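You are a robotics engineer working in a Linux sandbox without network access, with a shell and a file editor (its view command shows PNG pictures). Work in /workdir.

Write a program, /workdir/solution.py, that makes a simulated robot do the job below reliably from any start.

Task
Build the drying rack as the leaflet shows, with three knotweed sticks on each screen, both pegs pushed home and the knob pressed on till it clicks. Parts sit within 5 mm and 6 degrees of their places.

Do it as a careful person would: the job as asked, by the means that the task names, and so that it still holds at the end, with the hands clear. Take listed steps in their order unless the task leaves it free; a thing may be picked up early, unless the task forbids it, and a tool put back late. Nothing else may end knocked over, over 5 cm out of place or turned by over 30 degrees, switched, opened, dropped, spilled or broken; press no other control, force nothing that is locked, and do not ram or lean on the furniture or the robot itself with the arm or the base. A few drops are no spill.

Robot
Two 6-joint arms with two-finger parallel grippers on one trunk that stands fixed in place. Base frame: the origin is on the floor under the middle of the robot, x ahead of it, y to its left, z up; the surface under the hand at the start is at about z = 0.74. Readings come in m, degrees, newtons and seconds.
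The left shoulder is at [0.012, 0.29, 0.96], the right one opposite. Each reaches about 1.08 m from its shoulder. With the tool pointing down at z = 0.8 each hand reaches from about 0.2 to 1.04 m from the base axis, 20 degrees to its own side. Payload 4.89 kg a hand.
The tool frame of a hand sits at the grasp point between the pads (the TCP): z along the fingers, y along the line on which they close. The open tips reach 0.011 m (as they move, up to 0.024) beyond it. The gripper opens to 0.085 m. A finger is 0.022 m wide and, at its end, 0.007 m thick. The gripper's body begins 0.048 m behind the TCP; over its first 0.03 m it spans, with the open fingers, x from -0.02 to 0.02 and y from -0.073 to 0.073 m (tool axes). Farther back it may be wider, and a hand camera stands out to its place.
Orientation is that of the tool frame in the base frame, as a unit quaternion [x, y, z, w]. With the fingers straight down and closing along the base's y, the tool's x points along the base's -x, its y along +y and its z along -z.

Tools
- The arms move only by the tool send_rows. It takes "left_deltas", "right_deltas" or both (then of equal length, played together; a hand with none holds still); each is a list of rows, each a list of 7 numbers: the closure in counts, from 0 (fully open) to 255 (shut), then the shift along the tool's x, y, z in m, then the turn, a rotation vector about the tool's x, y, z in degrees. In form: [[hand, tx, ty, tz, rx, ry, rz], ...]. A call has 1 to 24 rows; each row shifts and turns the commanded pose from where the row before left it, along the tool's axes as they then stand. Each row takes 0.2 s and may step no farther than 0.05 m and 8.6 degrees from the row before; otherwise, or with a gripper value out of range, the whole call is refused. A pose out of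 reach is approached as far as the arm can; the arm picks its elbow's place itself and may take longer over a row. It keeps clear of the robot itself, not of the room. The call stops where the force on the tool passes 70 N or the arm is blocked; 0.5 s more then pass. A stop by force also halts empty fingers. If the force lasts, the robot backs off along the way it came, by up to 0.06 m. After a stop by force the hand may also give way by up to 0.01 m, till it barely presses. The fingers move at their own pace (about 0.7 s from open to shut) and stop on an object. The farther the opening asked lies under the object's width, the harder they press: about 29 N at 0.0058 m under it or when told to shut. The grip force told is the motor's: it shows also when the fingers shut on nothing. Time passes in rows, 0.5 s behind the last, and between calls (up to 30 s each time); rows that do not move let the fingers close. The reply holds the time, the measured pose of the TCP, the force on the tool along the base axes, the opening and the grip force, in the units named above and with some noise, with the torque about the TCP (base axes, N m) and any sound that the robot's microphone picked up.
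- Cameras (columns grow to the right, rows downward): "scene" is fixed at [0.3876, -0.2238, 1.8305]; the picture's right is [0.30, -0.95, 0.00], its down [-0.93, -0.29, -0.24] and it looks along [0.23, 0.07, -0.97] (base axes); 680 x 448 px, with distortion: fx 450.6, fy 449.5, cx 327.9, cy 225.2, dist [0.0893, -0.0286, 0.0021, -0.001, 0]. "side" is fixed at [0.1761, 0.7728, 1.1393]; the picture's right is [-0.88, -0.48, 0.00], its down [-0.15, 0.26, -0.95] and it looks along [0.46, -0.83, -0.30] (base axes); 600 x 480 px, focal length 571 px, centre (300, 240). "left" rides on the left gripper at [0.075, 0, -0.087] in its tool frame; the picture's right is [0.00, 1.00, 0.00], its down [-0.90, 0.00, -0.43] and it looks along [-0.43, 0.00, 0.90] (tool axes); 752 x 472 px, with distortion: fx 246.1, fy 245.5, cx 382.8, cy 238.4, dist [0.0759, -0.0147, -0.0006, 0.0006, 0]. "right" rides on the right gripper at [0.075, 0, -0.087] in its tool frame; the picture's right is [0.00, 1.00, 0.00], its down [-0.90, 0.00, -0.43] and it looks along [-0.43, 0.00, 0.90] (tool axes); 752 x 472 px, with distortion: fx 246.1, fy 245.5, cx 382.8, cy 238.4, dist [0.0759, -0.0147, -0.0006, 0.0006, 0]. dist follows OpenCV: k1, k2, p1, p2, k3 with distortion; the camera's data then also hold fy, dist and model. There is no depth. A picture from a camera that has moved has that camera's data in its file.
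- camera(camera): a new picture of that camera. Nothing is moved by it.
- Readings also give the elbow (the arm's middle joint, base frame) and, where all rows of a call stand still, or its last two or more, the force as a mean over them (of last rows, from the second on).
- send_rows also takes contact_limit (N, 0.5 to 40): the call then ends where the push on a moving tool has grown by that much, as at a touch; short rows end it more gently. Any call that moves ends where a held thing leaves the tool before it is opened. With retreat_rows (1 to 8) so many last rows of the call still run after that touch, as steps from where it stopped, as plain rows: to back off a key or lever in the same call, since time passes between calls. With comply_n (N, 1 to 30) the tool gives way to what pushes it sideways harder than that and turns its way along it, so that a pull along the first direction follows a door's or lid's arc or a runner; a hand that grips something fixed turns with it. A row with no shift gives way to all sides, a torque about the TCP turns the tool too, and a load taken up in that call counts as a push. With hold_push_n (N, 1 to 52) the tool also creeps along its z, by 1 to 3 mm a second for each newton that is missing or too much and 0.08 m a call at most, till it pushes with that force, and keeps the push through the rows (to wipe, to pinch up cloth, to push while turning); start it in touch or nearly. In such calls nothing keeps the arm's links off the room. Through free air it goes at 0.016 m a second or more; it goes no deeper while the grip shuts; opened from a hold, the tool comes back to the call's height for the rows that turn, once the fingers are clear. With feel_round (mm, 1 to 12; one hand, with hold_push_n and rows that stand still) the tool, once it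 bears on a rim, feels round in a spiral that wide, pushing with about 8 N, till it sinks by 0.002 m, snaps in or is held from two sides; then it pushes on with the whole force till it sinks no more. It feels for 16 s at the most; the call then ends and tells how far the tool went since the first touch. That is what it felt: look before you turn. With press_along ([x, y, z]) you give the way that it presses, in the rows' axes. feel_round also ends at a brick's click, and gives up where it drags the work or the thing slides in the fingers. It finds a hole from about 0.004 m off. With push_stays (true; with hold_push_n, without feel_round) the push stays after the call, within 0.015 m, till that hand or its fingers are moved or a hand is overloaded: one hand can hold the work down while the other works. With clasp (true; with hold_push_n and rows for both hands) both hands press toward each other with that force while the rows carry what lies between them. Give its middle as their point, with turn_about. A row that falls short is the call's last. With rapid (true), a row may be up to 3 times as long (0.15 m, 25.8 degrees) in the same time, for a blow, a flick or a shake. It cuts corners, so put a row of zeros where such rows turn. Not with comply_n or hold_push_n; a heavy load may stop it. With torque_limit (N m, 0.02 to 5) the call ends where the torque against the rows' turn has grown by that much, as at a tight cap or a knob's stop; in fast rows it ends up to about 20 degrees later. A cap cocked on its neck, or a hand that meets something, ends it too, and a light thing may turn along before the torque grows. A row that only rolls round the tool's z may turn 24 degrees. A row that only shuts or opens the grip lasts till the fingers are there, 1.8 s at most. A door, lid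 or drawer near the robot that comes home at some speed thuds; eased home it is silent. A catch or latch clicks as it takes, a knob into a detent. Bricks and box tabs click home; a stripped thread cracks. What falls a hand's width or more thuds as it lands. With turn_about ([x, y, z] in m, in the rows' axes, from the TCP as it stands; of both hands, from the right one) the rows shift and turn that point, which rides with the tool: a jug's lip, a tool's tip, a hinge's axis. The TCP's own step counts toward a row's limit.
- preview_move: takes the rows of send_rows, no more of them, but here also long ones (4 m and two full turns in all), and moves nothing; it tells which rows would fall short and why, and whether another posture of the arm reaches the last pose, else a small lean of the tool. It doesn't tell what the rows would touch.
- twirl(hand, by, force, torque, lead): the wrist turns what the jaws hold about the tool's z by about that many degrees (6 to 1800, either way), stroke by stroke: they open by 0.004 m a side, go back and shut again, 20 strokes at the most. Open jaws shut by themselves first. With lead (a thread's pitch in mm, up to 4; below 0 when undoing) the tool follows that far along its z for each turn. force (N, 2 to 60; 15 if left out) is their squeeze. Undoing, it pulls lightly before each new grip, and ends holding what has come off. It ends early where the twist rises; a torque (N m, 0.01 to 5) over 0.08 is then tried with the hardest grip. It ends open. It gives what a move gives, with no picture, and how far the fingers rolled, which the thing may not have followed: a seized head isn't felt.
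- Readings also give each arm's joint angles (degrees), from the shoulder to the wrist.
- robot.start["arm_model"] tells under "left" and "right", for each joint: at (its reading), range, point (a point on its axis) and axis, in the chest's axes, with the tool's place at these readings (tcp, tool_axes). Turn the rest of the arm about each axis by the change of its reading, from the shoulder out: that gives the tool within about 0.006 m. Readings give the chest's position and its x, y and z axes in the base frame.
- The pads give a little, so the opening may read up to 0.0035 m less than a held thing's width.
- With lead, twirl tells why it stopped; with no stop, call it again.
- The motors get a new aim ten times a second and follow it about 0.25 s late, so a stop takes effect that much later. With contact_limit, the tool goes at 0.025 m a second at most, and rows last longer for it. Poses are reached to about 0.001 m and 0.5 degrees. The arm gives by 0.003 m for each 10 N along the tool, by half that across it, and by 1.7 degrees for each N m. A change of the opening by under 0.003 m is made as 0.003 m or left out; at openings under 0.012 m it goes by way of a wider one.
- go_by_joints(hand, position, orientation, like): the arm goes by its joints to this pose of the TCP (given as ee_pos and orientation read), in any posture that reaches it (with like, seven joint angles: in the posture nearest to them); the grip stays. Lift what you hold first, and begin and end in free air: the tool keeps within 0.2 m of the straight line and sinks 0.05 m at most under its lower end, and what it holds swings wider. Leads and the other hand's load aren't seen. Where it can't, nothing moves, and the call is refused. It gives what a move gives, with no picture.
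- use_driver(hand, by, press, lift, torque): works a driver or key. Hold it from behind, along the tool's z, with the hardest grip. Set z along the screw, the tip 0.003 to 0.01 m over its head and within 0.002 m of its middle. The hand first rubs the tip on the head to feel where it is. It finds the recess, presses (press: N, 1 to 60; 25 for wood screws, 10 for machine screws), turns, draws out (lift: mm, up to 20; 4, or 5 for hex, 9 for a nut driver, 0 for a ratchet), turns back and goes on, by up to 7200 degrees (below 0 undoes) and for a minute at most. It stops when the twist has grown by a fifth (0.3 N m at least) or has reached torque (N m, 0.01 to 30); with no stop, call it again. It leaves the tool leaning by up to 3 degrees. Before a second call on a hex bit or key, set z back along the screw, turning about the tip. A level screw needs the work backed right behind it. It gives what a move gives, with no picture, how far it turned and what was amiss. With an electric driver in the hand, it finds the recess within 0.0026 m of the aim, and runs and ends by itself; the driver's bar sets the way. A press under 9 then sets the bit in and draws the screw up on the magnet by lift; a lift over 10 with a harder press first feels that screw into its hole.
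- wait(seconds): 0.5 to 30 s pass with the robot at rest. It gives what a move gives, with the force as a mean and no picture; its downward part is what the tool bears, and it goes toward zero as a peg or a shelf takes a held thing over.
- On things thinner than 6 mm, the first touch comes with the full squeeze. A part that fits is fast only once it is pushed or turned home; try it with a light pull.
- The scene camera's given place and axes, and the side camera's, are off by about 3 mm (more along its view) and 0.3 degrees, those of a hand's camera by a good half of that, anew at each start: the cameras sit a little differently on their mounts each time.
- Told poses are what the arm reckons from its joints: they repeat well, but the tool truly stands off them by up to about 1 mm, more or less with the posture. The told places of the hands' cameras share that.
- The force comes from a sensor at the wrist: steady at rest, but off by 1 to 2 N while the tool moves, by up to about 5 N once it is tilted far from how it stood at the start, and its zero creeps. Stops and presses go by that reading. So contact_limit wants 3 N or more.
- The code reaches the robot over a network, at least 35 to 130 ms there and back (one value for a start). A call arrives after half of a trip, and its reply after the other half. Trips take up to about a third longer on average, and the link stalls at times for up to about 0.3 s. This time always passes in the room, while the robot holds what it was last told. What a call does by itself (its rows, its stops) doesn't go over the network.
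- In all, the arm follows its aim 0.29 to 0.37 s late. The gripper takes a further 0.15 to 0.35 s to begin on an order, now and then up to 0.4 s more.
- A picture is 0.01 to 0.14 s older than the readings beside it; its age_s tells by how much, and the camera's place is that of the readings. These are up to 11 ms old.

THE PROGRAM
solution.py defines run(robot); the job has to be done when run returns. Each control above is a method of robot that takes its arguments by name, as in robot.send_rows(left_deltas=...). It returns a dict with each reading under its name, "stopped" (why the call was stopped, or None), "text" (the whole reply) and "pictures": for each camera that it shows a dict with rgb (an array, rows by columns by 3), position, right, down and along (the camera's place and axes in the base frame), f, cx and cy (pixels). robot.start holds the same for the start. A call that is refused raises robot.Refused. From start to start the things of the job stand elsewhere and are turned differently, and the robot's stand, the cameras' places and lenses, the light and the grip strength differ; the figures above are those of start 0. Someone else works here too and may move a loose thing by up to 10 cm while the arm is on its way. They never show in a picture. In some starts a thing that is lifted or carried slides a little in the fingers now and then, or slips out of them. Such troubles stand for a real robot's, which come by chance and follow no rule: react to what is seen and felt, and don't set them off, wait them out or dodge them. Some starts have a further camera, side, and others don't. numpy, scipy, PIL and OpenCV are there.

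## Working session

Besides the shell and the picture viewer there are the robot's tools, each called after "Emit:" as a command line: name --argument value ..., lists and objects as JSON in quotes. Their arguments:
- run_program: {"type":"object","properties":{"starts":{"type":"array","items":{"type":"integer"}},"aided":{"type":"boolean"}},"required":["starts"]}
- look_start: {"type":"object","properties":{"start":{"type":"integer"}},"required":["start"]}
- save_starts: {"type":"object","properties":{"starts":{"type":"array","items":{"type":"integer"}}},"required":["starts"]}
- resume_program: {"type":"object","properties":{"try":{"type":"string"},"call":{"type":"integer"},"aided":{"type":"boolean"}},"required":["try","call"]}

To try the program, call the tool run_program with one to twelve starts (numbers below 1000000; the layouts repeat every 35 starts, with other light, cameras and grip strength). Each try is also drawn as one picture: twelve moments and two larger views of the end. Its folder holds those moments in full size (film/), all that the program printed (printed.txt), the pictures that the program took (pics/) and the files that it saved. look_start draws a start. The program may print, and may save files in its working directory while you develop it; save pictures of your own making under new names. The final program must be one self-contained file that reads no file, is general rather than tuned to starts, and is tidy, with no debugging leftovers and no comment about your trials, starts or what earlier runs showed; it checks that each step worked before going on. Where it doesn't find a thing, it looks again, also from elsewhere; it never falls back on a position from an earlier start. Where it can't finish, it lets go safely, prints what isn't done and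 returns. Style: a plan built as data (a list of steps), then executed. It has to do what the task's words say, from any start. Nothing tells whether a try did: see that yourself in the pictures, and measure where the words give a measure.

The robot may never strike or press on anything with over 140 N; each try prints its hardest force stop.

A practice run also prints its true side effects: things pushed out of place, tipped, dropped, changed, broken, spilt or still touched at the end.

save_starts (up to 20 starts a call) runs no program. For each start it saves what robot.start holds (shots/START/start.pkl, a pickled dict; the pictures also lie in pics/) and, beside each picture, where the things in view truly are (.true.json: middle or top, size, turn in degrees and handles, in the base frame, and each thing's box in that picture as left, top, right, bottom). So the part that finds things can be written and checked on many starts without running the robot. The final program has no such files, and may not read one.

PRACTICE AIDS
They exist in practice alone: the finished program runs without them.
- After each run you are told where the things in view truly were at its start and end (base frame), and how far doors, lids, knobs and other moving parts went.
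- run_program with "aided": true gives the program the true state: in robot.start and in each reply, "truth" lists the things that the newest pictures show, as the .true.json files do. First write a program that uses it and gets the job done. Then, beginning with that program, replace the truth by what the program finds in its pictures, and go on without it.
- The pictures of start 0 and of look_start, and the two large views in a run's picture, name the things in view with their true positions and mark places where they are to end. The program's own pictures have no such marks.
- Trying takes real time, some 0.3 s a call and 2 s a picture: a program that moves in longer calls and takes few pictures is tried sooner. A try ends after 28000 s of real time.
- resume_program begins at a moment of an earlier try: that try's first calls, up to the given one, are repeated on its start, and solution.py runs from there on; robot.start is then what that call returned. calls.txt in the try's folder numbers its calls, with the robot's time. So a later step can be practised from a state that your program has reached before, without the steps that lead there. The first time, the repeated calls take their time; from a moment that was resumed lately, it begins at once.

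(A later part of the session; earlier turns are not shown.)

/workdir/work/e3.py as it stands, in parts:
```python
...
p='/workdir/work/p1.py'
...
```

Emit:
run_program --starts '[626,627,628,629,630,631,632,633,634,635,636,637]'

```text
start 626: the program ran to its end; ended at 793 s after 468 calls; force stops 0; side effects: none; picture: runs/040_start626/film.png
truly, at the start (base frame, m): drying rack base middle [0.635, -0.21, 0.756], turned -90.0 degrees; rack side middle [0.485, -0.594, 0.848], turned -90.0 degrees; rack side middle [0.635, -0.586, 0.848], turned 90.0 degrees; top rail middle [0.56, -0.515, 0.755], turned 0.0 degrees; peeled knotweed stick middle [0.381, -0.274, 0.748], turned -78.0 degrees; peeled knotweed stick middle [0.467, -0.405, 0.757], turned -90.0 degrees; peeled knotweed stick middle [0.498, -0.405, 0.757], turned -90.0 degrees; peeled knotweed stick middle [0.529, -0.405, 0.757], turned -90.0 degrees; peeled knotweed stick middle [0.726, -0.187, 0.748], turned 91.0 degrees; peeled knotweed stick middle [0.478, -0.292, 0.748], turned -167.0 degrees; peeled knotweed stick middle [0.622, -0.405, 0.757], turned -90.0 degrees; peeled knotweed stick middle [0.653, -0.405, 0.757], turned -90.0 degrees; peeled knotweed stick middle [0.749, -0.487, 0.748], turned 86.0 degrees; slatted screen middle [0.468, -0.007, 0.76], turned -108.0 degrees; slatted screen middle [0.636, -0.007, 0.76], turned -94.0 degrees; slatted screen middle [0.623, 0.157, 0.76], turned 172.0 degrees
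truly, at the end (base frame, m): drying rack base middle [0.635, -0.21, 0.756], turned -90.0 degrees; rack side middle [0.636, -0.148, 0.846], turned -90.0 degrees; rack side middle [0.636, -0.272, 0.846], turned 90.0 degrees; top rail middle [0.637, -0.21, 0.92], turned 90.0 degrees; peeled knotweed stick middle [0.671, -0.211, 0.8], turned -90.0 degrees; peeled knotweed stick middle [0.636, -0.21, 0.8], turned -90.0 degrees; peeled knotweed stick middle [0.603, -0.21, 0.884], turned -90.0 degrees; peeled knotweed stick middle [0.636, -0.209, 0.884], turned -90.0 degrees; peeled knotweed stick middle [0.602, -0.211, 0.8], turned -90.0 degrees; peeled knotweed stick middle [0.637, -0.209, 0.842], turned -90.0 degrees; peeled knotweed stick middle [0.67, -0.21, 0.884], turned -89.0 degrees; peeled knotweed stick middle [0.671, -0.21, 0.842], turned -90.0 degrees; peeled knotweed stick middle [0.603, -0.21, 0.842], turned 90.0 degrees; slatted screen middle [0.624, -0.209, 0.841], turned -90.0 degrees; slatted screen middle [0.624, -0.21, 0.799], turned -90.0 degrees; slatted screen middle [0.624, -0.21, 0.883], turned -90.0 degrees
fit the rail: the fingers met something on their way
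fit the rail: the fingers met something on their way
The drying rack is built.

start 627: the program ran to its end; ended at 680 s after 423 calls; force stops 0; side effects: none; picture: runs/040_start627/film.png
truly, at the start (base frame, m): drying rack base middle [0.666, -0.107, 0.756], turned -94.0 degrees; rack side middle [0.467, -0.507, 0.848], turned -93.0 degrees; rack side middle [0.617, -0.508, 0.848], turned 87.0 degrees; top rail middle [0.592, -0.43, 0.755], turned 2.0 degrees; peeled knotweed stick middle [0.368, -0.21, 0.748], turned 54.0 degrees; peeled knotweed stick middle [0.511, -0.187, 0.748], turned -32.0 degrees; peeled knotweed stick middle [0.49, -0.319, 0.757], turned -93.0 degrees; peeled knotweed stick middle [0.521, -0.321, 0.757], turned -93.0 degrees; peeled knotweed stick middle [0.552, -0.323, 0.757], turned -93.0 degrees; peeled knotweed stick middle [0.583, -0.325, 0.757], turned -93.0 degrees; peeled knotweed stick middle [0.614, -0.326, 0.757], turned -93.0 degrees; peeled knotweed stick middle [0.645, -0.328, 0.757], turned -93.0 degrees; peeled knotweed stick middle [0.676, -0.33, 0.757], turned -93.0 degrees; slatted screen middle [0.5, 0.098, 0.76], turned -92.0 degrees; slatted screen middle [0.647, 0.093, 0.76], turned -92.0 degrees; slatted screen middle [0.652, 0.246, 0.76], turned -92.0 degrees
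truly, at the end (base frame, m): drying rack base middle [0.666, -0.107, 0.756], turned -94.0 degrees; rack side middle [0.671, -0.046, 0.846], turned -94.0 degrees; rack side middle [0.662, -0.169, 0.846], turned 86.0 degrees; top rail middle [0.667, -0.107, 0.92], turned 86.0 degrees; peeled knotweed stick middle [0.667, -0.107, 0.8], turned 86.0 degrees; peeled knotweed stick middle [0.632, -0.105, 0.8], turned -94.0 degrees; peeled knotweed stick middle [0.701, -0.11, 0.842], turned -94.0 degrees; peeled knotweed stick middle [0.668, -0.107, 0.842], turned -94.0 degrees; peeled knotweed stick middle [0.633, -0.105, 0.842], turned -94.0 degrees; peeled knotweed stick middle [0.701, -0.109, 0.8], turned -94.0 degrees; peeled knotweed stick middle [0.666, -0.107, 0.884], turned -94.0 degrees; peeled knotweed stick middle [0.632, -0.106, 0.884], turned -94.0 degrees; peeled knotweed stick middle [0.701, -0.109, 0.884], turned -94.0 degrees; slatted screen middle [0.655, -0.106, 0.841], turned -94.0 degrees; slatted screen middle [0.655, -0.106, 0.799], turned -94.0 degrees; slatted screen middle [0.654, -0.106, 0.883], turned -94.0 degrees
The drying rack is built.

start 628: the program ran to its end; ended at 853 s after 459 calls; force stops 0; side effects: none; picture: runs/040_start628/film.png
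truly, at the start (base frame, m): drying rack base middle [0.591, -0.164, 0.756], turned -120.0 degrees; rack side middle [0.435, -0.544, 0.848], turned -90.0 degrees; rack side middle [0.585, -0.536, 0.848], turned 90.0 degrees; top rail middle [0.51, -0.465, 0.755], turned 0.0 degrees; peeled knotweed stick middle [0.341, -0.341, 0.748], turned -84.0 degrees; peeled knotweed stick middle [0.416, -0.355, 0.757], turned -90.0 degrees; peeled knotweed stick middle [0.447, -0.355, 0.757], turned -90.0 degrees; peeled knotweed stick middle [0.478, -0.355, 0.757], turned -90.0 degrees; peeled knotweed stick middle [0.509, -0.355, 0.757], turned -90.0 degrees; peeled knotweed stick middle [0.54, -0.355, 0.757], turned -90.0 degrees; peeled knotweed stick middle [0.571, -0.355, 0.757], turned -90.0 degrees; peeled knotweed stick middle [0.602, -0.355, 0.757], turned -90.0 degrees; peeled knotweed stick middle [0.682, -0.399, 0.754], turned 5.0 degrees; slatted screen middle [0.438, 0.047, 0.76], turned -88.0 degrees; slatted screen middle [0.585, 0.053, 0.76], turned -88.0 degrees; slatted screen middle [0.579, 0.206, 0.76], turned -88.0 degrees
truly, at the end (base frame, m): drying rack base middle [0.591, -0.164, 0.756], turned -119.0 degrees; rack side middle [0.561, -0.218, 0.846], turned 61.0 degrees; rack side middle [0.622, -0.11, 0.846], turned -120.0 degrees; top rail middle [0.592, -0.164, 0.92], turned 60.0 degrees; peeled knotweed stick middle [0.592, -0.163, 0.884], turned -119.0 degrees; peeled knotweed stick middle [0.621, -0.181, 0.842], turned -120.0 degrees; peeled knotweed stick middle [0.593, -0.163, 0.842], turned -119.0 degrees; peeled knotweed stick middle [0.562, -0.147, 0.842], turned -120.0 degrees; peeled knotweed stick middle [0.621, -0.181,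 0.8], turned -120.0 degrees; peeled knotweed stick middle [0.593, -0.165, 0.8], turned -120.0 degrees; peeled knotweed stick middle [0.562, -0.146, 0.884], turned -119.0 degrees; peeled knotweed stick middle [0.621, -0.18, 0.884], turned -119.0 degrees; peeled knotweed stick middle [0.563, -0.148, 0.8], turned 61.0 degrees; slatted screen middle [0.581, -0.158, 0.841], turned -119.0 degrees; slatted screen middle [0.581, -0.158, 0.799], turned -119.0 degrees; slatted screen middle [0.581, -0.158, 0.883], turned -119.0 degrees
The drying rack is built.

start 629: the program ran to its end; ended at 729 s after 425 calls; force stops 0; side effects: none; picture: runs/040_start629/film.png
truly, at the start (base frame, m): drying rack base middle [0.635, -0.11, 0.756], turned -90.0 degrees; rack side middle [0.498, -0.507, 0.848], turned -91.0 degrees; rack side middle [0.648, -0.502, 0.848], turned 89.0 degrees; top rail middle [0.575, -0.43, 0.755], turned -1.0 degrees; peeled knotweed stick middle [0.392, -0.459, 0.748], turned 86.0 degrees; peeled knotweed stick middle [0.483, -0.318, 0.757], turned -91.0 degrees; peeled knotweed stick middle [0.514, -0.318, 0.757], turned -91.0 degrees; peeled knotweed stick middle [0.545, -0.319, 0.757], turned -91.0 degrees; peeled knotweed stick middle [0.576, -0.32, 0.757], turned -91.0 degrees; peeled knotweed stick middle [0.503, -0.18, 0.748], turned 158.0 degrees; peeled knotweed stick middle [0.638, -0.321, 0.757], turned -91.0 degrees; peeled knotweed stick middle [0.744, -0.055, 0.748], turned -91.0 degrees; peeled knotweed stick middle [0.734, -0.184, 0.748], turned -96.0 degrees; slatted screen middle [0.445, 0.097, 0.76], turned -17.0 degrees; slatted screen middle [0.63, 0.1, 0.76], turned -90.0 degrees; slatted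 screen middle [0.63, 0.253, 0.76], turned -90.0 degrees
truly, at the end (base frame, m): drying rack base middle [0.635, -0.11, 0.756], turned -90.0 degrees; rack side middle [0.636, -0.048, 0.846], turned -90.0 degrees; rack side middle [0.636, -0.171, 0.846], turned 90.0 degrees; top rail middle [0.636, -0.11, 0.92], turned 90.0 degrees; peeled knotweed stick middle [0.602, -0.109, 0.884], turned 90.0 degrees; peeled knotweed stick middle [0.636, -0.11, 0.842], turned -90.0 degrees; peeled knotweed stick middle [0.671, -0.109, 0.842], turned -90.0 degrees; peeled knotweed stick middle [0.669, -0.109, 0.8], turned -90.0 degrees; peeled knotweed stick middle [0.636, -0.11, 0.8], turned -90.0 degrees; peeled knotweed stick middle [0.602, -0.11, 0.8], turned -90.0 degrees; peeled knotweed stick middle [0.602, -0.11, 0.842], turned -90.0 degrees; peeled knotweed stick middle [0.671, -0.109, 0.884], turned -90.0 degrees; peeled knotweed stick middle [0.636, -0.11, 0.884], turned -89.0 degrees; slatted screen middle [0.623, -0.109, 0.799], turned -90.0 degrees; slatted screen middle [0.624, -0.11, 0.841], turned -90.0 degrees; slatted screen middle [0.624, -0.109, 0.883], turned -90.0 degrees
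The drying rack is built.

start 630: the program ran to its end; ended at 715 s after 434 calls; force stops 0; side effects: none; picture: runs/040_start630/film.png
truly, at the start (base frame, m): drying rack base middle [0.741, -0.053, 0.756], turned -96.0 degrees; rack side middle [0.585, -0.444, 0.848], turned -90.0 degrees; rack side middle [0.735, -0.436, 0.848], turned 90.0 degrees; top rail middle [0.619, -0.366, 0.755], turned 179.0 degrees; peeled knotweed stick middle [0.535, -0.255, 0.757], turned -90.0 degrees; peeled knotweed stick middle [0.566, -0.255, 0.757], turned -90.0 degrees; peeled knotweed stick middle [0.597, -0.255, 0.757], turned -90.0 degrees; peeled knotweed stick middle [0.628, -0.255, 0.757], turned -90.0 degrees; peeled knotweed stick middle [0.905, -0.336, 0.748], turned -36.0 degrees; peeled knotweed stick middle [0.69, -0.255, 0.757], turned -90.0 degrees; peeled knotweed stick middle [0.592, -0.141, 0.748], turned 43.0 degrees; peeled knotweed stick middle [0.752, -0.255, 0.757], turned -90.0 degrees; peeled knotweed stick middle [0.783, -0.255, 0.757], turned -90.0 degrees; slatted screen middle [0.556, 0.111, 0.76], turned 28.0 degrees; slatted screen middle [0.73, 0.15, 0.76], turned -90.0 degrees; slatted screen middle [0.73, 0.303, 0.76], turned -90.0 degrees
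truly, at the end (base frame, m): drying rack base middle [0.741, -0.053, 0.756], turned -96.0 degrees; rack side middle [0.748, 0.008, 0.846], turned -96.0 degrees; rack side middle [0.736, -0.115, 0.846], turned 85.0 degrees; top rail middle [0.742, -0.053, 0.92], turned -96.0 degrees; peeled knotweed stick middle [0.742, -0.053, 0.884], turned -96.0 degrees; peeled knotweed stick middle [0.775, -0.057, 0.884], turned -96.0 degrees; peeled knotweed stick middle [0.708, -0.05, 0.884], turned -95.0 degrees; peeled knotweed stick middle [0.776, -0.057, 0.842], turned -96.0 degrees; peeled knotweed stick middle [0.708, -0.051, 0.842], turned -96.0 degrees; peeled knotweed stick middle [0.742, -0.054, 0.842], turned -96.0 degrees; peeled knotweed stick middle [0.775, -0.056, 0.8], turned 84.0 degrees; peeled knotweed stick middle [0.708, -0.051, 0.8], turned -95.0 degrees; peeled knotweed stick middle [0.741, -0.054, 0.8], turned -96.0 degrees; slatted screen middle [0.73, -0.052, 0.883], turned -96.0 degrees; slatted screen middle [0.73, -0.052, 0.799], turned -96.0 degrees; slatted screen middle [0.73, -0.053, 0.841], turned -96.0 degrees
The drying rack is built.

start 631: the program ran to its end; ended at 730 s after 431 calls; force stops 0; side effects: none; picture: runs/040_start631/film.png
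truly, at the start (base frame, m): drying rack base middle [0.673, -0.144, 0.756], turned 6.0 degrees; rack side middle [0.535, -0.544, 0.848], turned -90.0 degrees; rack side middle [0.685, -0.536, 0.848], turned 90.0 degrees; top rail middle [0.61, -0.465, 0.755], turned 0.0 degrees; peeled knotweed stick middle [0.533, -0.612, 0.748], turned -170.0 degrees; peeled knotweed stick middle [0.498, -0.261, 0.753], turned -112.0 degrees; peeled knotweed stick middle [0.547, -0.355, 0.757], turned -90.0 degrees; peeled knotweed stick middle [0.578, -0.355, 0.757], turned -90.0 degrees; peeled knotweed stick middle [0.609, -0.355, 0.757], turned -90.0 degrees; peeled knotweed stick middle [0.64, -0.355, 0.757], turned -90.0 degrees; peeled knotweed stick middle [0.671, -0.355, 0.757], turned -90.0 degrees; peeled knotweed stick middle [0.784, -0.284, 0.748], turned 91.0 degrees; peeled knotweed stick middle [0.616, -0.26, 0.748], turned 26.0 degrees; slatted screen middle [0.52, 0.034, 0.76], turned -1.0 degrees; slatted screen middle [0.671, 0.038, 0.76], turned -91.0 degrees; slatted screen middle [0.725, 0.204, 0.76], turned 88.0 degrees
truly, at the end (base frame, m): drying rack base middle [0.673, -0.144, 0.756], turned 6.0 degrees; rack side middle [0.612, -0.151, 0.846], turned 6.0 degrees; rack side middle [0.735, -0.138, 0.846], turned -174.0 degrees; top rail middle [0.674, -0.144, 0.92], turned 6.0 degrees; peeled knotweed stick middle [0.674, -0.145, 0.8], turned 6.0 degrees; peeled knotweed stick middle [0.67, -0.111, 0.8], turned -174.0 degrees; peeled knotweed stick middle [0.678, -0.179, 0.8], turned 6.0 degrees; peeled knotweed stick middle [0.673, -0.144, 0.842], turned 6.0 degrees; peeled knotweed stick middle [0.677, -0.178, 0.842], turned 6.0 degrees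; peeled knotweed stick middle [0.673, -0.145, 0.884], turned -174.0 degrees; peeled knotweed stick middle [0.67, -0.111, 0.884], turned -174.0 degrees; peeled knotweed stick middle [0.669, -0.111, 0.842], turned -173.0 degrees; peeled knotweed stick middle [0.676, -0.18, 0.884], turned 6.0 degrees; slatted screen middle [0.672, -0.133, 0.841], turned -174.0 degrees; slatted screen middle [0.673, -0.133, 0.799], turned -174.0 degrees; slatted screen middle [0.672, -0.133, 0.883], turned -174.0 degrees
fit the front stick of the top screen: the fingers met something on their way
The drying rack is built.

start 632: the program ran to its end; ended at 762 s after 464 calls; force stops 0; side effects: none; picture: runs/040_start632/film.png
truly, at the start (base frame, m): drying rack base middle [0.639, -0.087, 0.756], turned -93.0 degrees; rack side middle [0.535, -0.494, 0.848], turned -90.0 degrees; rack side middle [0.685, -0.486, 0.848], turned 90.0 degrees; top rail middle [0.61, -0.415, 0.755], turned 0.0 degrees; peeled knotweed stick middle [0.621, -0.555, 0.748], turned 175.0 degrees; peeled knotweed stick middle [0.516, -0.305, 0.757], turned -90.0 degrees; peeled knotweed stick middle [0.502, -0.224, 0.748], turned 179.0 degrees; peeled knotweed stick middle [0.578, -0.305, 0.757], turned -90.0 degrees; peeled knotweed stick middle [0.798, -0.263, 0.748], turned 80.0 degrees; peeled knotweed stick middle [0.64, -0.305, 0.757], turned -90.0 degrees; peeled knotweed stick middle [0.671, -0.305, 0.757], turned -90.0 degrees; peeled knotweed stick middle [0.702, -0.305, 0.757], turned -90.0 degrees; peeled knotweed stick middle [0.733, -0.305, 0.757], turned -90.0 degrees; slatted screen middle [0.541, 0.111, 0.76], turned -91.0 degrees; slatted screen middle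 [0.688, 0.109, 0.76], turned -91.0 degrees; slatted screen middle [0.689, 0.262, 0.76], turned -91.0 degrees
truly, at the end (base frame, m): drying rack base middle [0.639, -0.087, 0.756], turned -93.0 degrees; rack side middle [0.643, -0.026, 0.846], turned -93.0 degrees; rack side middle [0.636, -0.149, 0.846], turned 87.0 degrees; top rail middle [0.64, -0.087, 0.92], turned 87.0 degrees; peeled knotweed stick middle [0.639, -0.088, 0.842], turned -93.0 degrees; peeled knotweed stick middle [0.606, -0.084, 0.8], turned -94.0 degrees; peeled knotweed stick middle [0.673, -0.089, 0.884], turned -93.0 degrees; peeled knotweed stick middle [0.605, -0.086, 0.842], turned -93.0 degrees; peeled knotweed stick middle [0.64, -0.087, 0.8], turned 87.0 degrees; peeled knotweed stick middle [0.64, -0.086, 0.884], turned -93.0 degrees; peeled knotweed stick middle [0.606, -0.084, 0.884], turned -93.0 degrees; peeled knotweed stick middle [0.674, -0.089, 0.842], turned -93.0 degrees; peeled knotweed stick middle [0.674, -0.089, 0.8], turned -93.0 degrees; slatted screen middle [0.628, -0.087, 0.841], turned -93.0 degrees; slatted screen middle [0.628, -0.086, 0.799], turned -93.0 degrees; slatted screen middle [0.628, -0.086, 0.883], turned -93.0 degrees
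fit the second peg: stopped on the way (out of reach)
The drying rack is built.

start 633: the program ran to its end; ended at 738 s after 432 calls; force stops 0; side effects: none; picture: runs/040_start633/film.png
truly, at the start (base frame, m): drying rack base middle [0.674, -0.069, 0.756], turned 92.0 degrees; rack side middle [0.529, -0.453, 0.848], turned -88.0 degrees; rack side middle [0.679, -0.441, 0.848], turned 92.0 degrees; top rail middle [0.602, -0.372, 0.755], turned 2.0 degrees; peeled knotweed stick middle [0.474, -0.266, 0.757], turned -88.0 degrees; peeled knotweed stick middle [0.505, -0.265, 0.757], turned -88.0 degrees; peeled knotweed stick middle [0.543, -0.131, 0.748], turned 1.0 degrees; peeled knotweed stick middle [0.567, -0.263, 0.757], turned -88.0 degrees; peeled knotweed stick middle [0.495, -0.018, 0.748], turned 120.0 degrees; peeled knotweed stick middle [0.629, -0.261, 0.757], turned -88.0 degrees; peeled knotweed stick middle [0.66, -0.26, 0.757], turned -88.0 degrees; peeled knotweed stick middle [0.69, -0.259, 0.757], turned -88.0 degrees; peeled knotweed stick middle [0.721, -0.258, 0.757], turned -88.0 degrees; slatted screen middle [0.505, 0.115, 0.76], turned 1.0 degrees; slatted screen middle [0.686, 0.139, 0.76], turned -92.0 degrees; slatted screen middle [0.691, 0.292, 0.76], turned -92.0 degrees
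truly, at the end (base frame, m): drying rack base middle [0.674, -0.069, 0.756], turned 92.0 degrees; rack side middle [0.673, -0.007, 0.846], turned -88.0 degrees; rack side middle [0.677, -0.131, 0.846], turned 92.0 degrees; top rail middle [0.675, -0.068, 0.92], turned 92.0 degrees; peeled knotweed stick middle [0.709, -0.067, 0.884], turned -88.0 degrees; peeled knotweed stick middle [0.675, -0.068, 0.884], turned -88.0 degrees; peeled knotweed stick middle [0.675, -0.068, 0.8], turned -88.0 degrees; peeled knotweed stick middle [0.642, -0.07, 0.842], turned -89.0 degrees; peeled knotweed stick middle [0.641, -0.069, 0.8], turned 92.0 degrees; peeled knotweed stick middle [0.709, -0.067, 0.842], turned -88.0 degrees; peeled knotweed stick middle [0.642, -0.069, 0.884], turned -88.0 degrees; peeled knotweed stick middle [0.676, -0.069, 0.842], turned -88.0 degrees; peeled knotweed stick middle [0.71, -0.068, 0.8], turned 92.0 degrees; slatted screen middle [0.663, -0.068, 0.841], turned -88.0 degrees; slatted screen middle [0.663, -0.068, 0.883], turned -88.0 degrees; slatted screen middle [0.663, -0.068, 0.799], turned -88.0 degrees
fit the bottom screen: the fingers met something on their way
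The drying rack is built.

start 634: the program ran to its end; ended at 764 s after 464 calls; force stops 0; side effects: none; picture: runs/040_start634/film.png
truly, at the start (base frame, m): drying rack base middle [0.757, -0.01, 0.756], turned -94.0 degrees; rack side middle [0.585, -0.394, 0.848], turned -90.0 degrees; rack side middle [0.735, -0.386, 0.848], turned 90.0 degrees; top rail middle [0.683, -0.333, 0.755], turned 177.0 degrees; peeled knotweed stick middle [0.535, -0.205, 0.757], turned -90.0 degrees; peeled knotweed stick middle [0.566, -0.205, 0.757], turned -90.0 degrees; peeled knotweed stick middle [0.612, -0.096, 0.748], turned 171.0 degrees; peeled knotweed stick middle [0.823, -0.272, 0.748], turned -94.0 degrees; peeled knotweed stick middle [0.659, -0.205, 0.757], turned -90.0 degrees; peeled knotweed stick middle [0.69, -0.205, 0.757], turned -90.0 degrees; peeled knotweed stick middle [0.966, -0.273, 0.748], turned -76.0 degrees; peeled knotweed stick middle [0.752, -0.205, 0.757], turned -90.0 degrees; peeled knotweed stick middle [0.783, -0.205, 0.757], turned -90.0 degrees; slatted screen middle [0.548, 0.169, 0.76], turned -17.0 degrees; slatted screen middle [0.73, 0.2, 0.76], turned -90.0 degrees; slatted screen middle [0.73, 0.353, 0.76], turned -90.0 degrees
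truly, at the end (base frame, m): drying rack base middle [0.757, -0.01, 0.756], turned -94.0 degrees; rack side middle [0.762, 0.052, 0.846], turned -94.0 degrees; rack side middle [0.753, -0.072, 0.846], turned 86.0 degrees; top rail middle [0.758, -0.01, 0.92], turned -94.0 degrees; peeled knotweed stick middle [0.758, -0.009, 0.884], turned -95.0 degrees; peeled knotweed stick middle [0.725, -0.006, 0.884], turned -94.0 degrees; peeled knotweed stick middle [0.724, -0.006, 0.8], turned 86.0 degrees; peeled knotweed stick middle [0.792, -0.011, 0.884], turned -94.0 degrees; peeled knotweed stick middle [0.758, -0.01, 0.842], turned -94.0 degrees; peeled knotweed stick middle [0.724, -0.008, 0.842], turned -94.0 degrees; peeled knotweed stick middle [0.792, -0.013, 0.842], turned -94.0 degrees; peeled knotweed stick middle [0.792, -0.012, 0.8], turned -94.0 degrees; peeled knotweed stick middle [0.759, -0.01, 0.8], turned -94.0 degrees; slatted screen middle [0.746, -0.009, 0.841], turned -94.0 degrees; slatted screen middle [0.746, -0.008, 0.799], turned -94.0 degrees; slatted screen middle [0.746, -0.008, 0.883], turned -94.0 degrees
fit the knob: the knob has slipped out of the fingers
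The drying rack is built.

start 635: the program ran to its end; ended at 703 s after 424 calls; force stops 0; side effects: none; picture: runs/040_start635/film.png
truly, at the start (base frame, m): drying rack base middle [0.677, -0.062, 0.756], turned 87.0 degrees; rack side middle [0.508, -0.449, 0.848], turned -92.0 degrees; rack side middle [0.658, -0.446, 0.848], turned 88.0 degrees; top rail middle [0.586, -0.372, 0.755], turned -2.0 degrees; peeled knotweed stick middle [0.47, -0.049, 0.748], turned -54.0 degrees; peeled knotweed stick middle [0.496, -0.259, 0.757], turned -92.0 degrees; peeled knotweed stick middle [0.527, -0.26, 0.757], turned -92.0 degrees; peeled knotweed stick middle [0.504, -0.16, 0.748], turned 158.0 degrees; peeled knotweed stick middle [0.589, -0.262, 0.757], turned -92.0 degrees; peeled knotweed stick middle [0.62, -0.264, 0.757], turned -92.0 degrees; peeled knotweed stick middle [0.651, -0.265, 0.757], turned -92.0 degrees; peeled knotweed stick middle [0.682, -0.266, 0.757], turned -92.0 degrees; peeled knotweed stick middle [0.753, -0.322, 0.755], turned -21.0 degrees; slatted screen middle [0.518, 0.113, 0.76], turned 5.0 degrees; slatted screen middle [0.68, 0.15, 0.76], turned -90.0 degrees; slatted screen middle [0.662, 0.317, 0.76], turned 87.0 degrees
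truly, at the end (base frame, m): drying rack base middle [0.677, -0.062, 0.756], turned 87.0 degrees; rack side middle [0.681, 0.0, 0.846], turned -93.0 degrees; rack side middle [0.675, -0.123, 0.846], turned 87.0 degrees; top rail middle [0.679, -0.062, 0.92], turned 87.0 degrees; peeled knotweed stick middle [0.644, -0.059, 0.8], turned -93.0 degrees; peeled knotweed stick middle [0.679, -0.061, 0.8], turned -93.0 degrees; peeled knotweed stick middle [0.644, -0.06, 0.842], turned -93.0 degrees; peeled knotweed stick middle [0.712, -0.063, 0.8], turned 88.0 degrees; peeled knotweed stick middle [0.678, -0.061, 0.842], turned -92.0 degrees; peeled knotweed stick middle [0.712, -0.063, 0.842], turned -93.0 degrees; peeled knotweed stick middle [0.645, -0.059, 0.884], turned -93.0 degrees; peeled knotweed stick middle [0.678, -0.061, 0.884], turned -92.0 degrees; peeled knotweed stick middle [0.713, -0.063, 0.884], turned -93.0 degrees; slatted screen middle [0.666, -0.061, 0.841], turned -93.0 degrees; slatted screen middle [0.666, -0.061, 0.799], turned -93.0 degrees; slatted screen middle [0.666, -0.06, 0.883], turned -93.0 degrees
The drying rack is built.

start 636: the program ran to its end; ended at 783 s after 447 calls; force stops 0; side effects: none; picture: runs/040_start636/film.png
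truly, at the start (base frame, m): drying rack base middle [0.771, -0.05, 0.756], turned -92.0 degrees; rack side middle [0.61, -0.464, 0.848], turned -88.0 degrees; rack side middle [0.759, -0.452, 0.848], turned 92.0 degrees; top rail middle [0.683, -0.383, 0.755], turned 2.0 degrees; peeled knotweed stick middle [0.495, -0.182, 0.748], turned 80.0 degrees; peeled knotweed stick middle [0.586, -0.276, 0.757], turned -88.0 degrees; peeled knotweed stick middle [0.617, -0.275, 0.757], turned -88.0 degrees; peeled knotweed stick middle [0.648, -0.274, 0.757], turned -88.0 degrees; peeled knotweed stick middle [0.679, -0.273, 0.757], turned -88.0 degrees; peeled knotweed stick middle [0.71, -0.273, 0.757], turned -88.0 degrees; peeled knotweed stick middle [0.741, -0.272, 0.757], turned -88.0 degrees; peeled knotweed stick middle [0.772, -0.271, 0.757], turned -88.0 degrees; peeled knotweed stick middle [0.803, -0.27, 0.757], turned -88.0 degrees; slatted screen middle [0.553, 0.063, 0.759], turned -41.0 degrees; slatted screen middle [0.73, 0.15, 0.76], turned -90.0 degrees; slatted screen middle [0.73, 0.303, 0.76], turned -90.0 degrees
truly, at the end (base frame, m): drying rack base middle [0.771, -0.05, 0.756], turned -92.0 degrees; rack side middle [0.773, 0.011, 0.846], turned -92.0 degrees; rack side middle [0.769, -0.112, 0.846], turned 88.0 degrees; top rail middle [0.772, -0.05, 0.92], turned 88.0 degrees; peeled knotweed stick middle [0.739, -0.048, 0.8], turned 88.0 degrees; peeled knotweed stick middle [0.806, -0.051, 0.884], turned -92.0 degrees; peeled knotweed stick middle [0.772, -0.05, 0.884], turned -92.0 degrees; peeled knotweed stick middle [0.737, -0.049, 0.884], turned -92.0 degrees; peeled knotweed stick middle [0.806, -0.052, 0.842], turned -92.0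 degrees; peeled knotweed stick middle [0.771, -0.05, 0.842], turned -92.0 degrees; peeled knotweed stick middle [0.738, -0.05, 0.842], turned -92.0 degrees; peeled knotweed stick middle [0.806, -0.051, 0.8], turned -91.0 degrees; peeled knotweed stick middle [0.771, -0.051, 0.8], turned -92.0 degrees; slatted screen middle [0.76, -0.049, 0.841], turned -92.0 degrees; slatted screen middle [0.76, -0.049, 0.799], turned -92.0 degrees; slatted screen middle [0.76, -0.049, 0.883], turned -92.0 degrees
The drying rack is built.

start 637: the program ran to its end; ended at 691 s after 421 calls; force stops 0; side effects: none; picture: runs/040_start637/film.png
truly, at the start (base frame, m): drying rack base middle [0.654, -0.18, 0.756], turned -21.0 degrees; rack side middle [0.535, -0.544, 0.848], turned -90.0 degrees; rack side middle [0.685, -0.536, 0.848], turned 90.0 degrees; top rail middle [0.567, -0.465, 0.755], turned 179.0 degrees; peeled knotweed stick middle [0.485, -0.355, 0.757], turned -90.0 degrees; peeled knotweed stick middle [0.516, -0.355, 0.757], turned -90.0 degrees; peeled knotweed stick middle [0.547, -0.355, 0.757], turned -90.0 degrees; peeled knotweed stick middle [0.578, -0.355, 0.757], turned -90.0 degrees; peeled knotweed stick middle [0.839, -0.423, 0.748], turned 145.0 degrees; peeled knotweed stick middle [0.64, -0.355, 0.757], turned -90.0 degrees; peeled knotweed stick middle [0.671, -0.355, 0.757], turned -90.0 degrees; peeled knotweed stick middle [0.702, -0.355, 0.757], turned -90.0 degrees; peeled knotweed stick middle [0.733, -0.355, 0.757], turned -90.0 degrees; slatted screen middle [0.525, 0.053, 0.76], turned -91.0 degrees; slatted screen middle [0.699, 0.004, 0.76], turned -171.0 degrees; slatted screen middle [0.675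, 0.203, 0.76], turned -91.0 degrees
truly, at the end (base frame, m): drying rack base middle [0.654, -0.18, 0.756], turned -21.0 degrees; rack side middle [0.597, -0.158, 0.846], turned -21.0 degrees; rack side middle [0.712, -0.203, 0.846], turned 159.0 degrees; top rail middle [0.654, -0.181, 0.92], turned 159.0 degrees; peeled knotweed stick middle [0.654, -0.181, 0.884], turned -21.0 degrees; peeled knotweed stick middle [0.641, -0.211, 0.884], turned -21.0 degrees; peeled knotweed stick middle [0.654, -0.18, 0.8], turned 159.0 degrees; peeled knotweed stick middle [0.666, -0.149, 0.8], turned -21.0 degrees; peeled knotweed stick middle [0.641, -0.212, 0.8], turned 159.0 degrees; peeled knotweed stick middle [0.666, -0.148, 0.884], turned -21.0 degrees; peeled knotweed stick middle [0.642, -0.211, 0.842], turned -21.0 degrees; peeled knotweed stick middle [0.653, -0.18, 0.842], turned -21.0 degrees; peeled knotweed stick middle [0.667, -0.148, 0.842], turned -21.0 degrees; slatted screen middle [0.658, -0.168, 0.841], turned 159.0 degrees; slatted screen middle [0.658, -0.169, 0.799], turned 159.0 degrees; slatted screen middle [0.658, -0.169, 0.883], turned 159.0 degrees
The drying rack is built.
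```

```bash
cd /workdir; cat work/ends.py; ls runs/040_start626 runs/040_start626/film; python work/ends.py 040; for s in 626 627 628 629 630 631 632 633 634 635 636 637; do echo "$s: $(grep -i -c 'click\|snap' runs/040_start$s/calls.txt) $(grep -i 'click\|snap\|thud\|crack' runs/040_start$s/calls.txt | cut -c1-160 | tr '\n' '|')"; done
```

```text
import sys,glob,json,cv2,numpy as np
ims=[]
for run in sorted(glob.glob(f'/workdir/runs/{sys.argv[1]}_*')):
    f=sorted((p for p in glob.glob(run+'/pics/*.png') if 'left' in p or 'right' in p),key=lambda p:int(p.split('/')[-1].split('_')[0]))[-1]
    im=cv2.imread(f); r,g,b=(im[...,k].astype(float) for k in (2,1,0))
    m=((r>1.9*g)&(r>1.9*b)&(r>70)).astype(np.uint8); n,lab,st,cen=cv2.connectedComponentsWithStats(m)
    c=cen[1+np.argmax(st[1:,4])] if n>1 else (376,236)
    t=cv2.warpAffine(im,np.array([[1.15,0,200-1.15*c[0]],[0,1.15,150-1.15*c[1]]]),(400,300),flags=cv2.INTER_CUBIC)
    cv2.putText(t,run.split('start')[-1],(3,16),0,0.6,(0,255,255),2); ims.append(t)
ims+=[0*ims[0]]*(-len(ims)%4)
cv2.imwrite('/workdir/work/m.png',np.vstack([np.hstack(ims[i:i+4]) for i in range(0,len(ims),4)]))
runs/040_start626:
calls.txt
film
film.png
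pics
printed.txt
solution.py

runs/040_start626/film:
00_0s.png
01_30s.png
02_93s.png
03_119s.png
04_151s.png
05_192s.png
06_269s.png
07_336s.png
08_416s.png
09_521s.png
10_714s.png
11_793s.png
626: 0 
627: 0 
628: 0 
629: 0 
630: 0 
631: 0 
632: 0 
633: 0 
634: 0 
635: 0 
636: 0 
637: 0 
```

View /workdir/work/m.png

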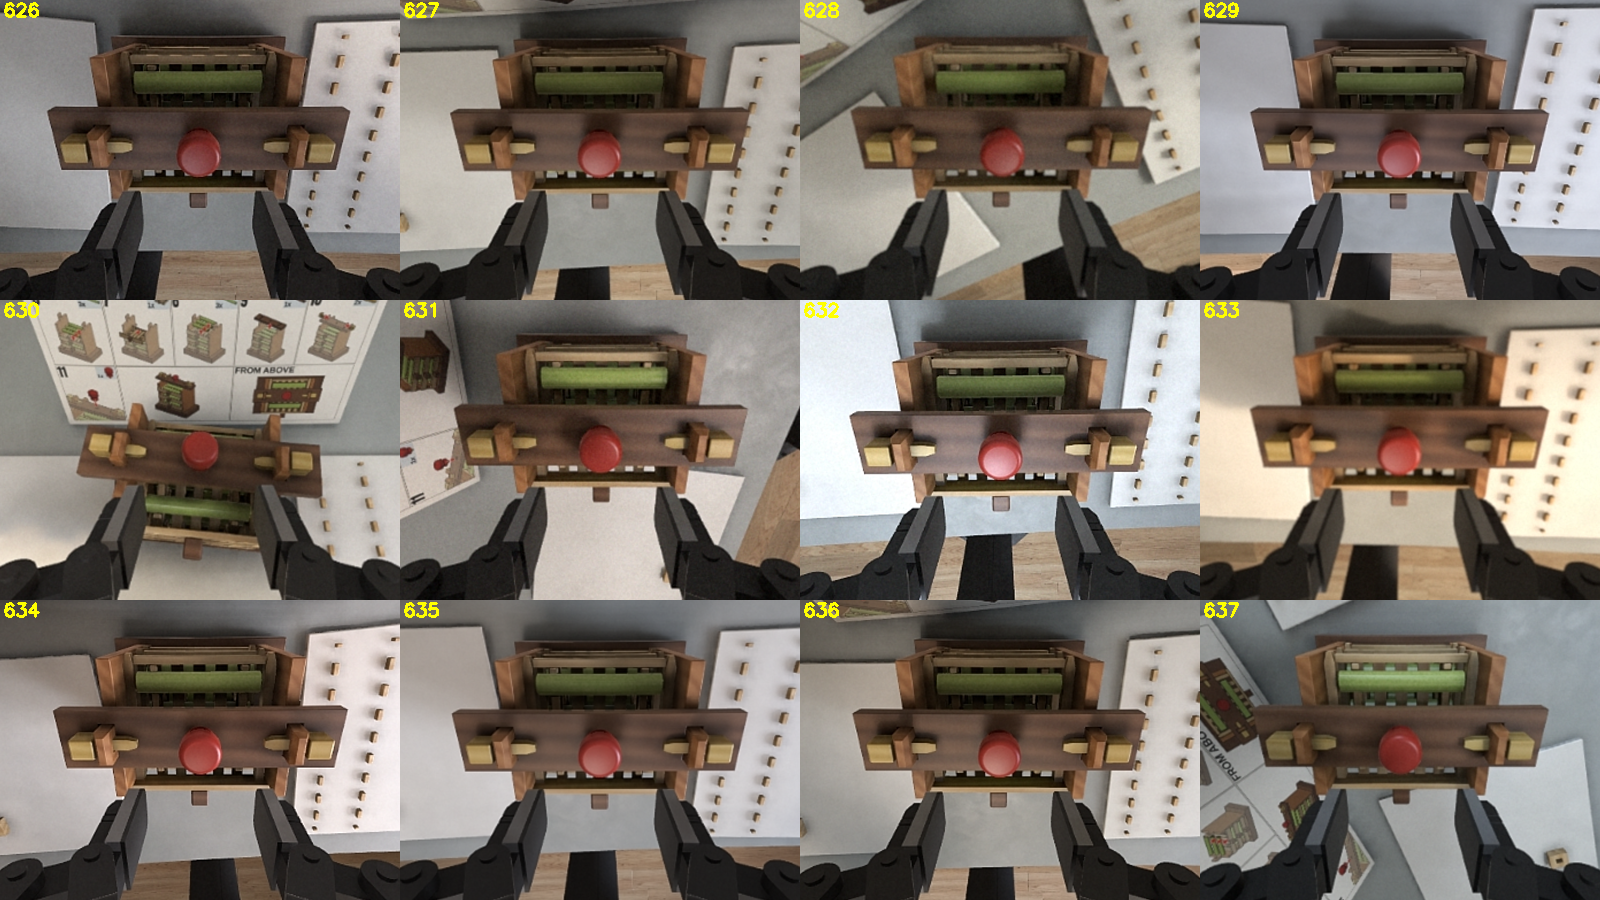

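```bash
cd /workdir; tail -32 runs/040_start634/calls.txt | cut -c1-200; cat runs/040_start634/printed.txt; cat runs/040_start626/printed.txt; cmp solution.py runs/040_start626/solution.py && echo same
```

```text
433 723.7 s send_rows
434 723.7 s camera
435 725.0 s send_rows
436 726.5 s send_rows
437 727.4 s send_rows
438 727.4 s camera
439 728.6 s send_rows
440 730.1 s send_rows
441 731.0 s send_rows
442 731.0 s camera
443 732.3 s send_rows
444 733.7 s send_rows
445 734.6 s send_rows
446 734.6 s camera
447 735.8 s send_rows
448 738.2 s send_rows
449 739.4 s send_rows
450 740.5 s send_rows
451 740.6 s camera
452 742.4 s send_rows
453 742.5 s preview_move
454 747.2 s send_rows
455 747.2 s camera
456 750.4 s send_rows
457 753.4 s send_rows
458 754.5 s send_rows
459 755.4 s send_rows
460 756.8 s send_rows
461 756.9 s camera
462 757.4 s preview_move
463 762.9 s send_rows
464 763.9 s send_rows
fit the knob: the knob has slipped out of the fingers
The drying rack is built.
fit the rail: the fingers met something on their way
fit the rail: the fingers met something on their way
The drying rack is built.
same
```

View /workdir/runs/040_start634/film.png

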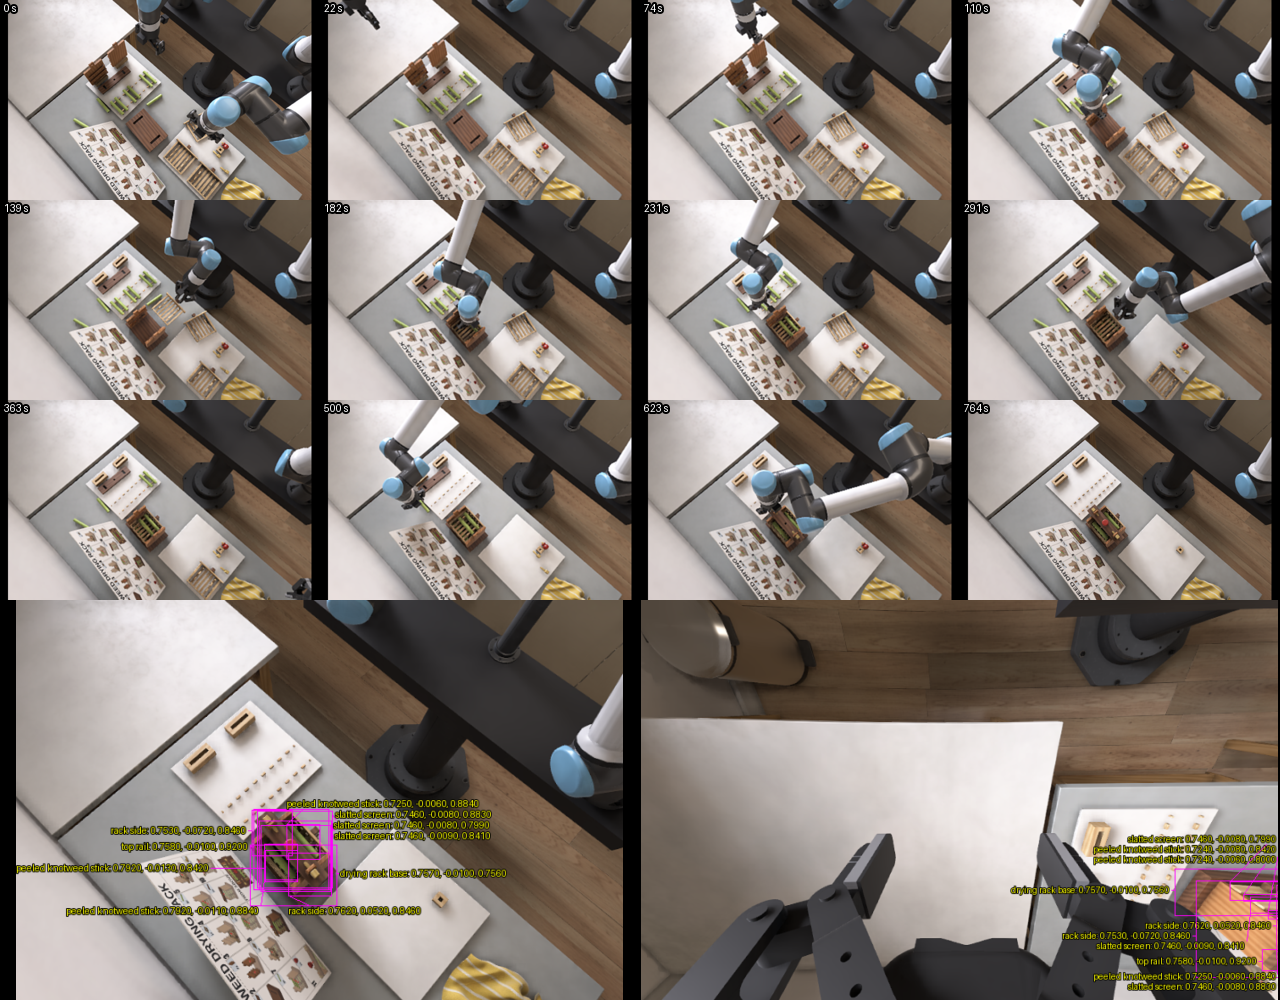

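```bash
cd /workdir; python - <<'EOF'
import glob,cv2,numpy as np
fs=sorted((p for p in glob.glob('runs/040_start634/pics/*.png') if 'left' in p or 'right' in p),key=lambda p:int(p.split('/')[-1].split('_')[0]))[-20:]
ims=[]
for f in fs:
    t=cv2.resize(cv2.imread(f),(400,251),interpolation=cv2.INTER_AREA); cv2.putText(t,f.split('/')[-1],(3,16),0,0.6,(0,255,255),2); ims.append(t)
cv2.imwrite('work/m2.png',np.vstack([np.hstack(ims[i:i+4]) for i in range(0,len(ims),4)]))
EOF
grep -n "fingers met something" -B12 solution.py | head -40
```

```text
1008-            chunk = [self.aim, *stops[first:first + 24]]
1009-            stopped = self.send(list(map(twist_between, chunk, chunk[1:])), **options)
1010-            if stopped:
1011-                return stopped
1012-        return None
1013-
1014-    def advance(self, goal):
1015-        """Brings the empty fingers to a pose along their own direction, the last of the way gently."""
1016-        self.depth = HOVER
1017-        self.move(goal @ shift(z=-25))
1018-        self.move(goal, contact_limit=6)
1019-        if apart(self.T, goal)[0] > 2:
1020:            raise Setback("the fingers met something on their way")
```

View /workdir/work/m2.png

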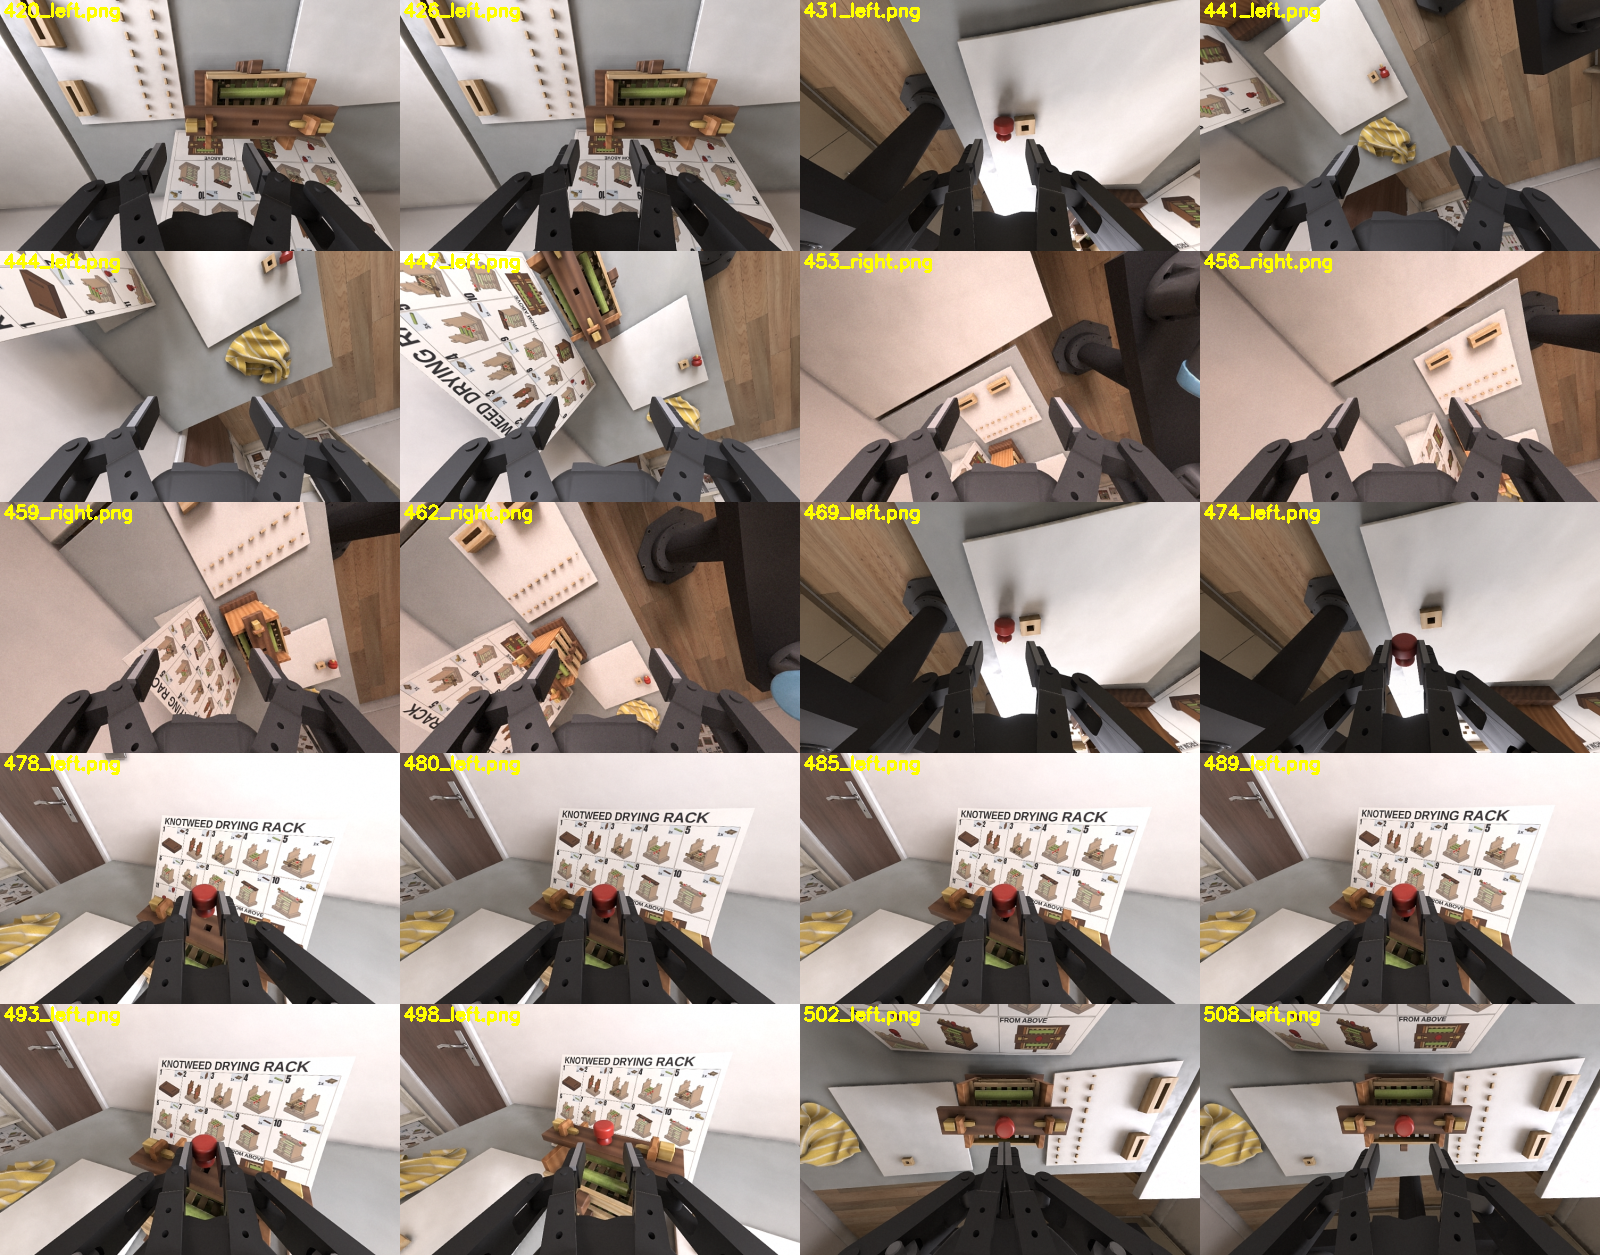

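```bash
cd /workdir; python - <<'EOF'
import glob,cv2,numpy as np
fs=sorted((p for p in glob.glob('runs/040_start626/pics/*.png') if 'left' in p or 'right' in p),key=lambda p:int(p.split('/')[-1].split('_')[0]))[-36:-16]
ims=[]
for f in fs:
    t=cv2.resize(cv2.imread(f),(400,251),interpolation=cv2.INTER_AREA); cv2.putText(t,f.split('/')[-1],(3,16),0,0.6,(0,255,255),2); ims.append(t)
cv2.imwrite('work/m2.png',np.vstack([np.hstack(ims[i:i+4]) for i in range(0,len(ims),4)]))
EOF
cmp solution.py work/final_ctx14a.py && echo final-in-place
```

```text
final-in-place
```

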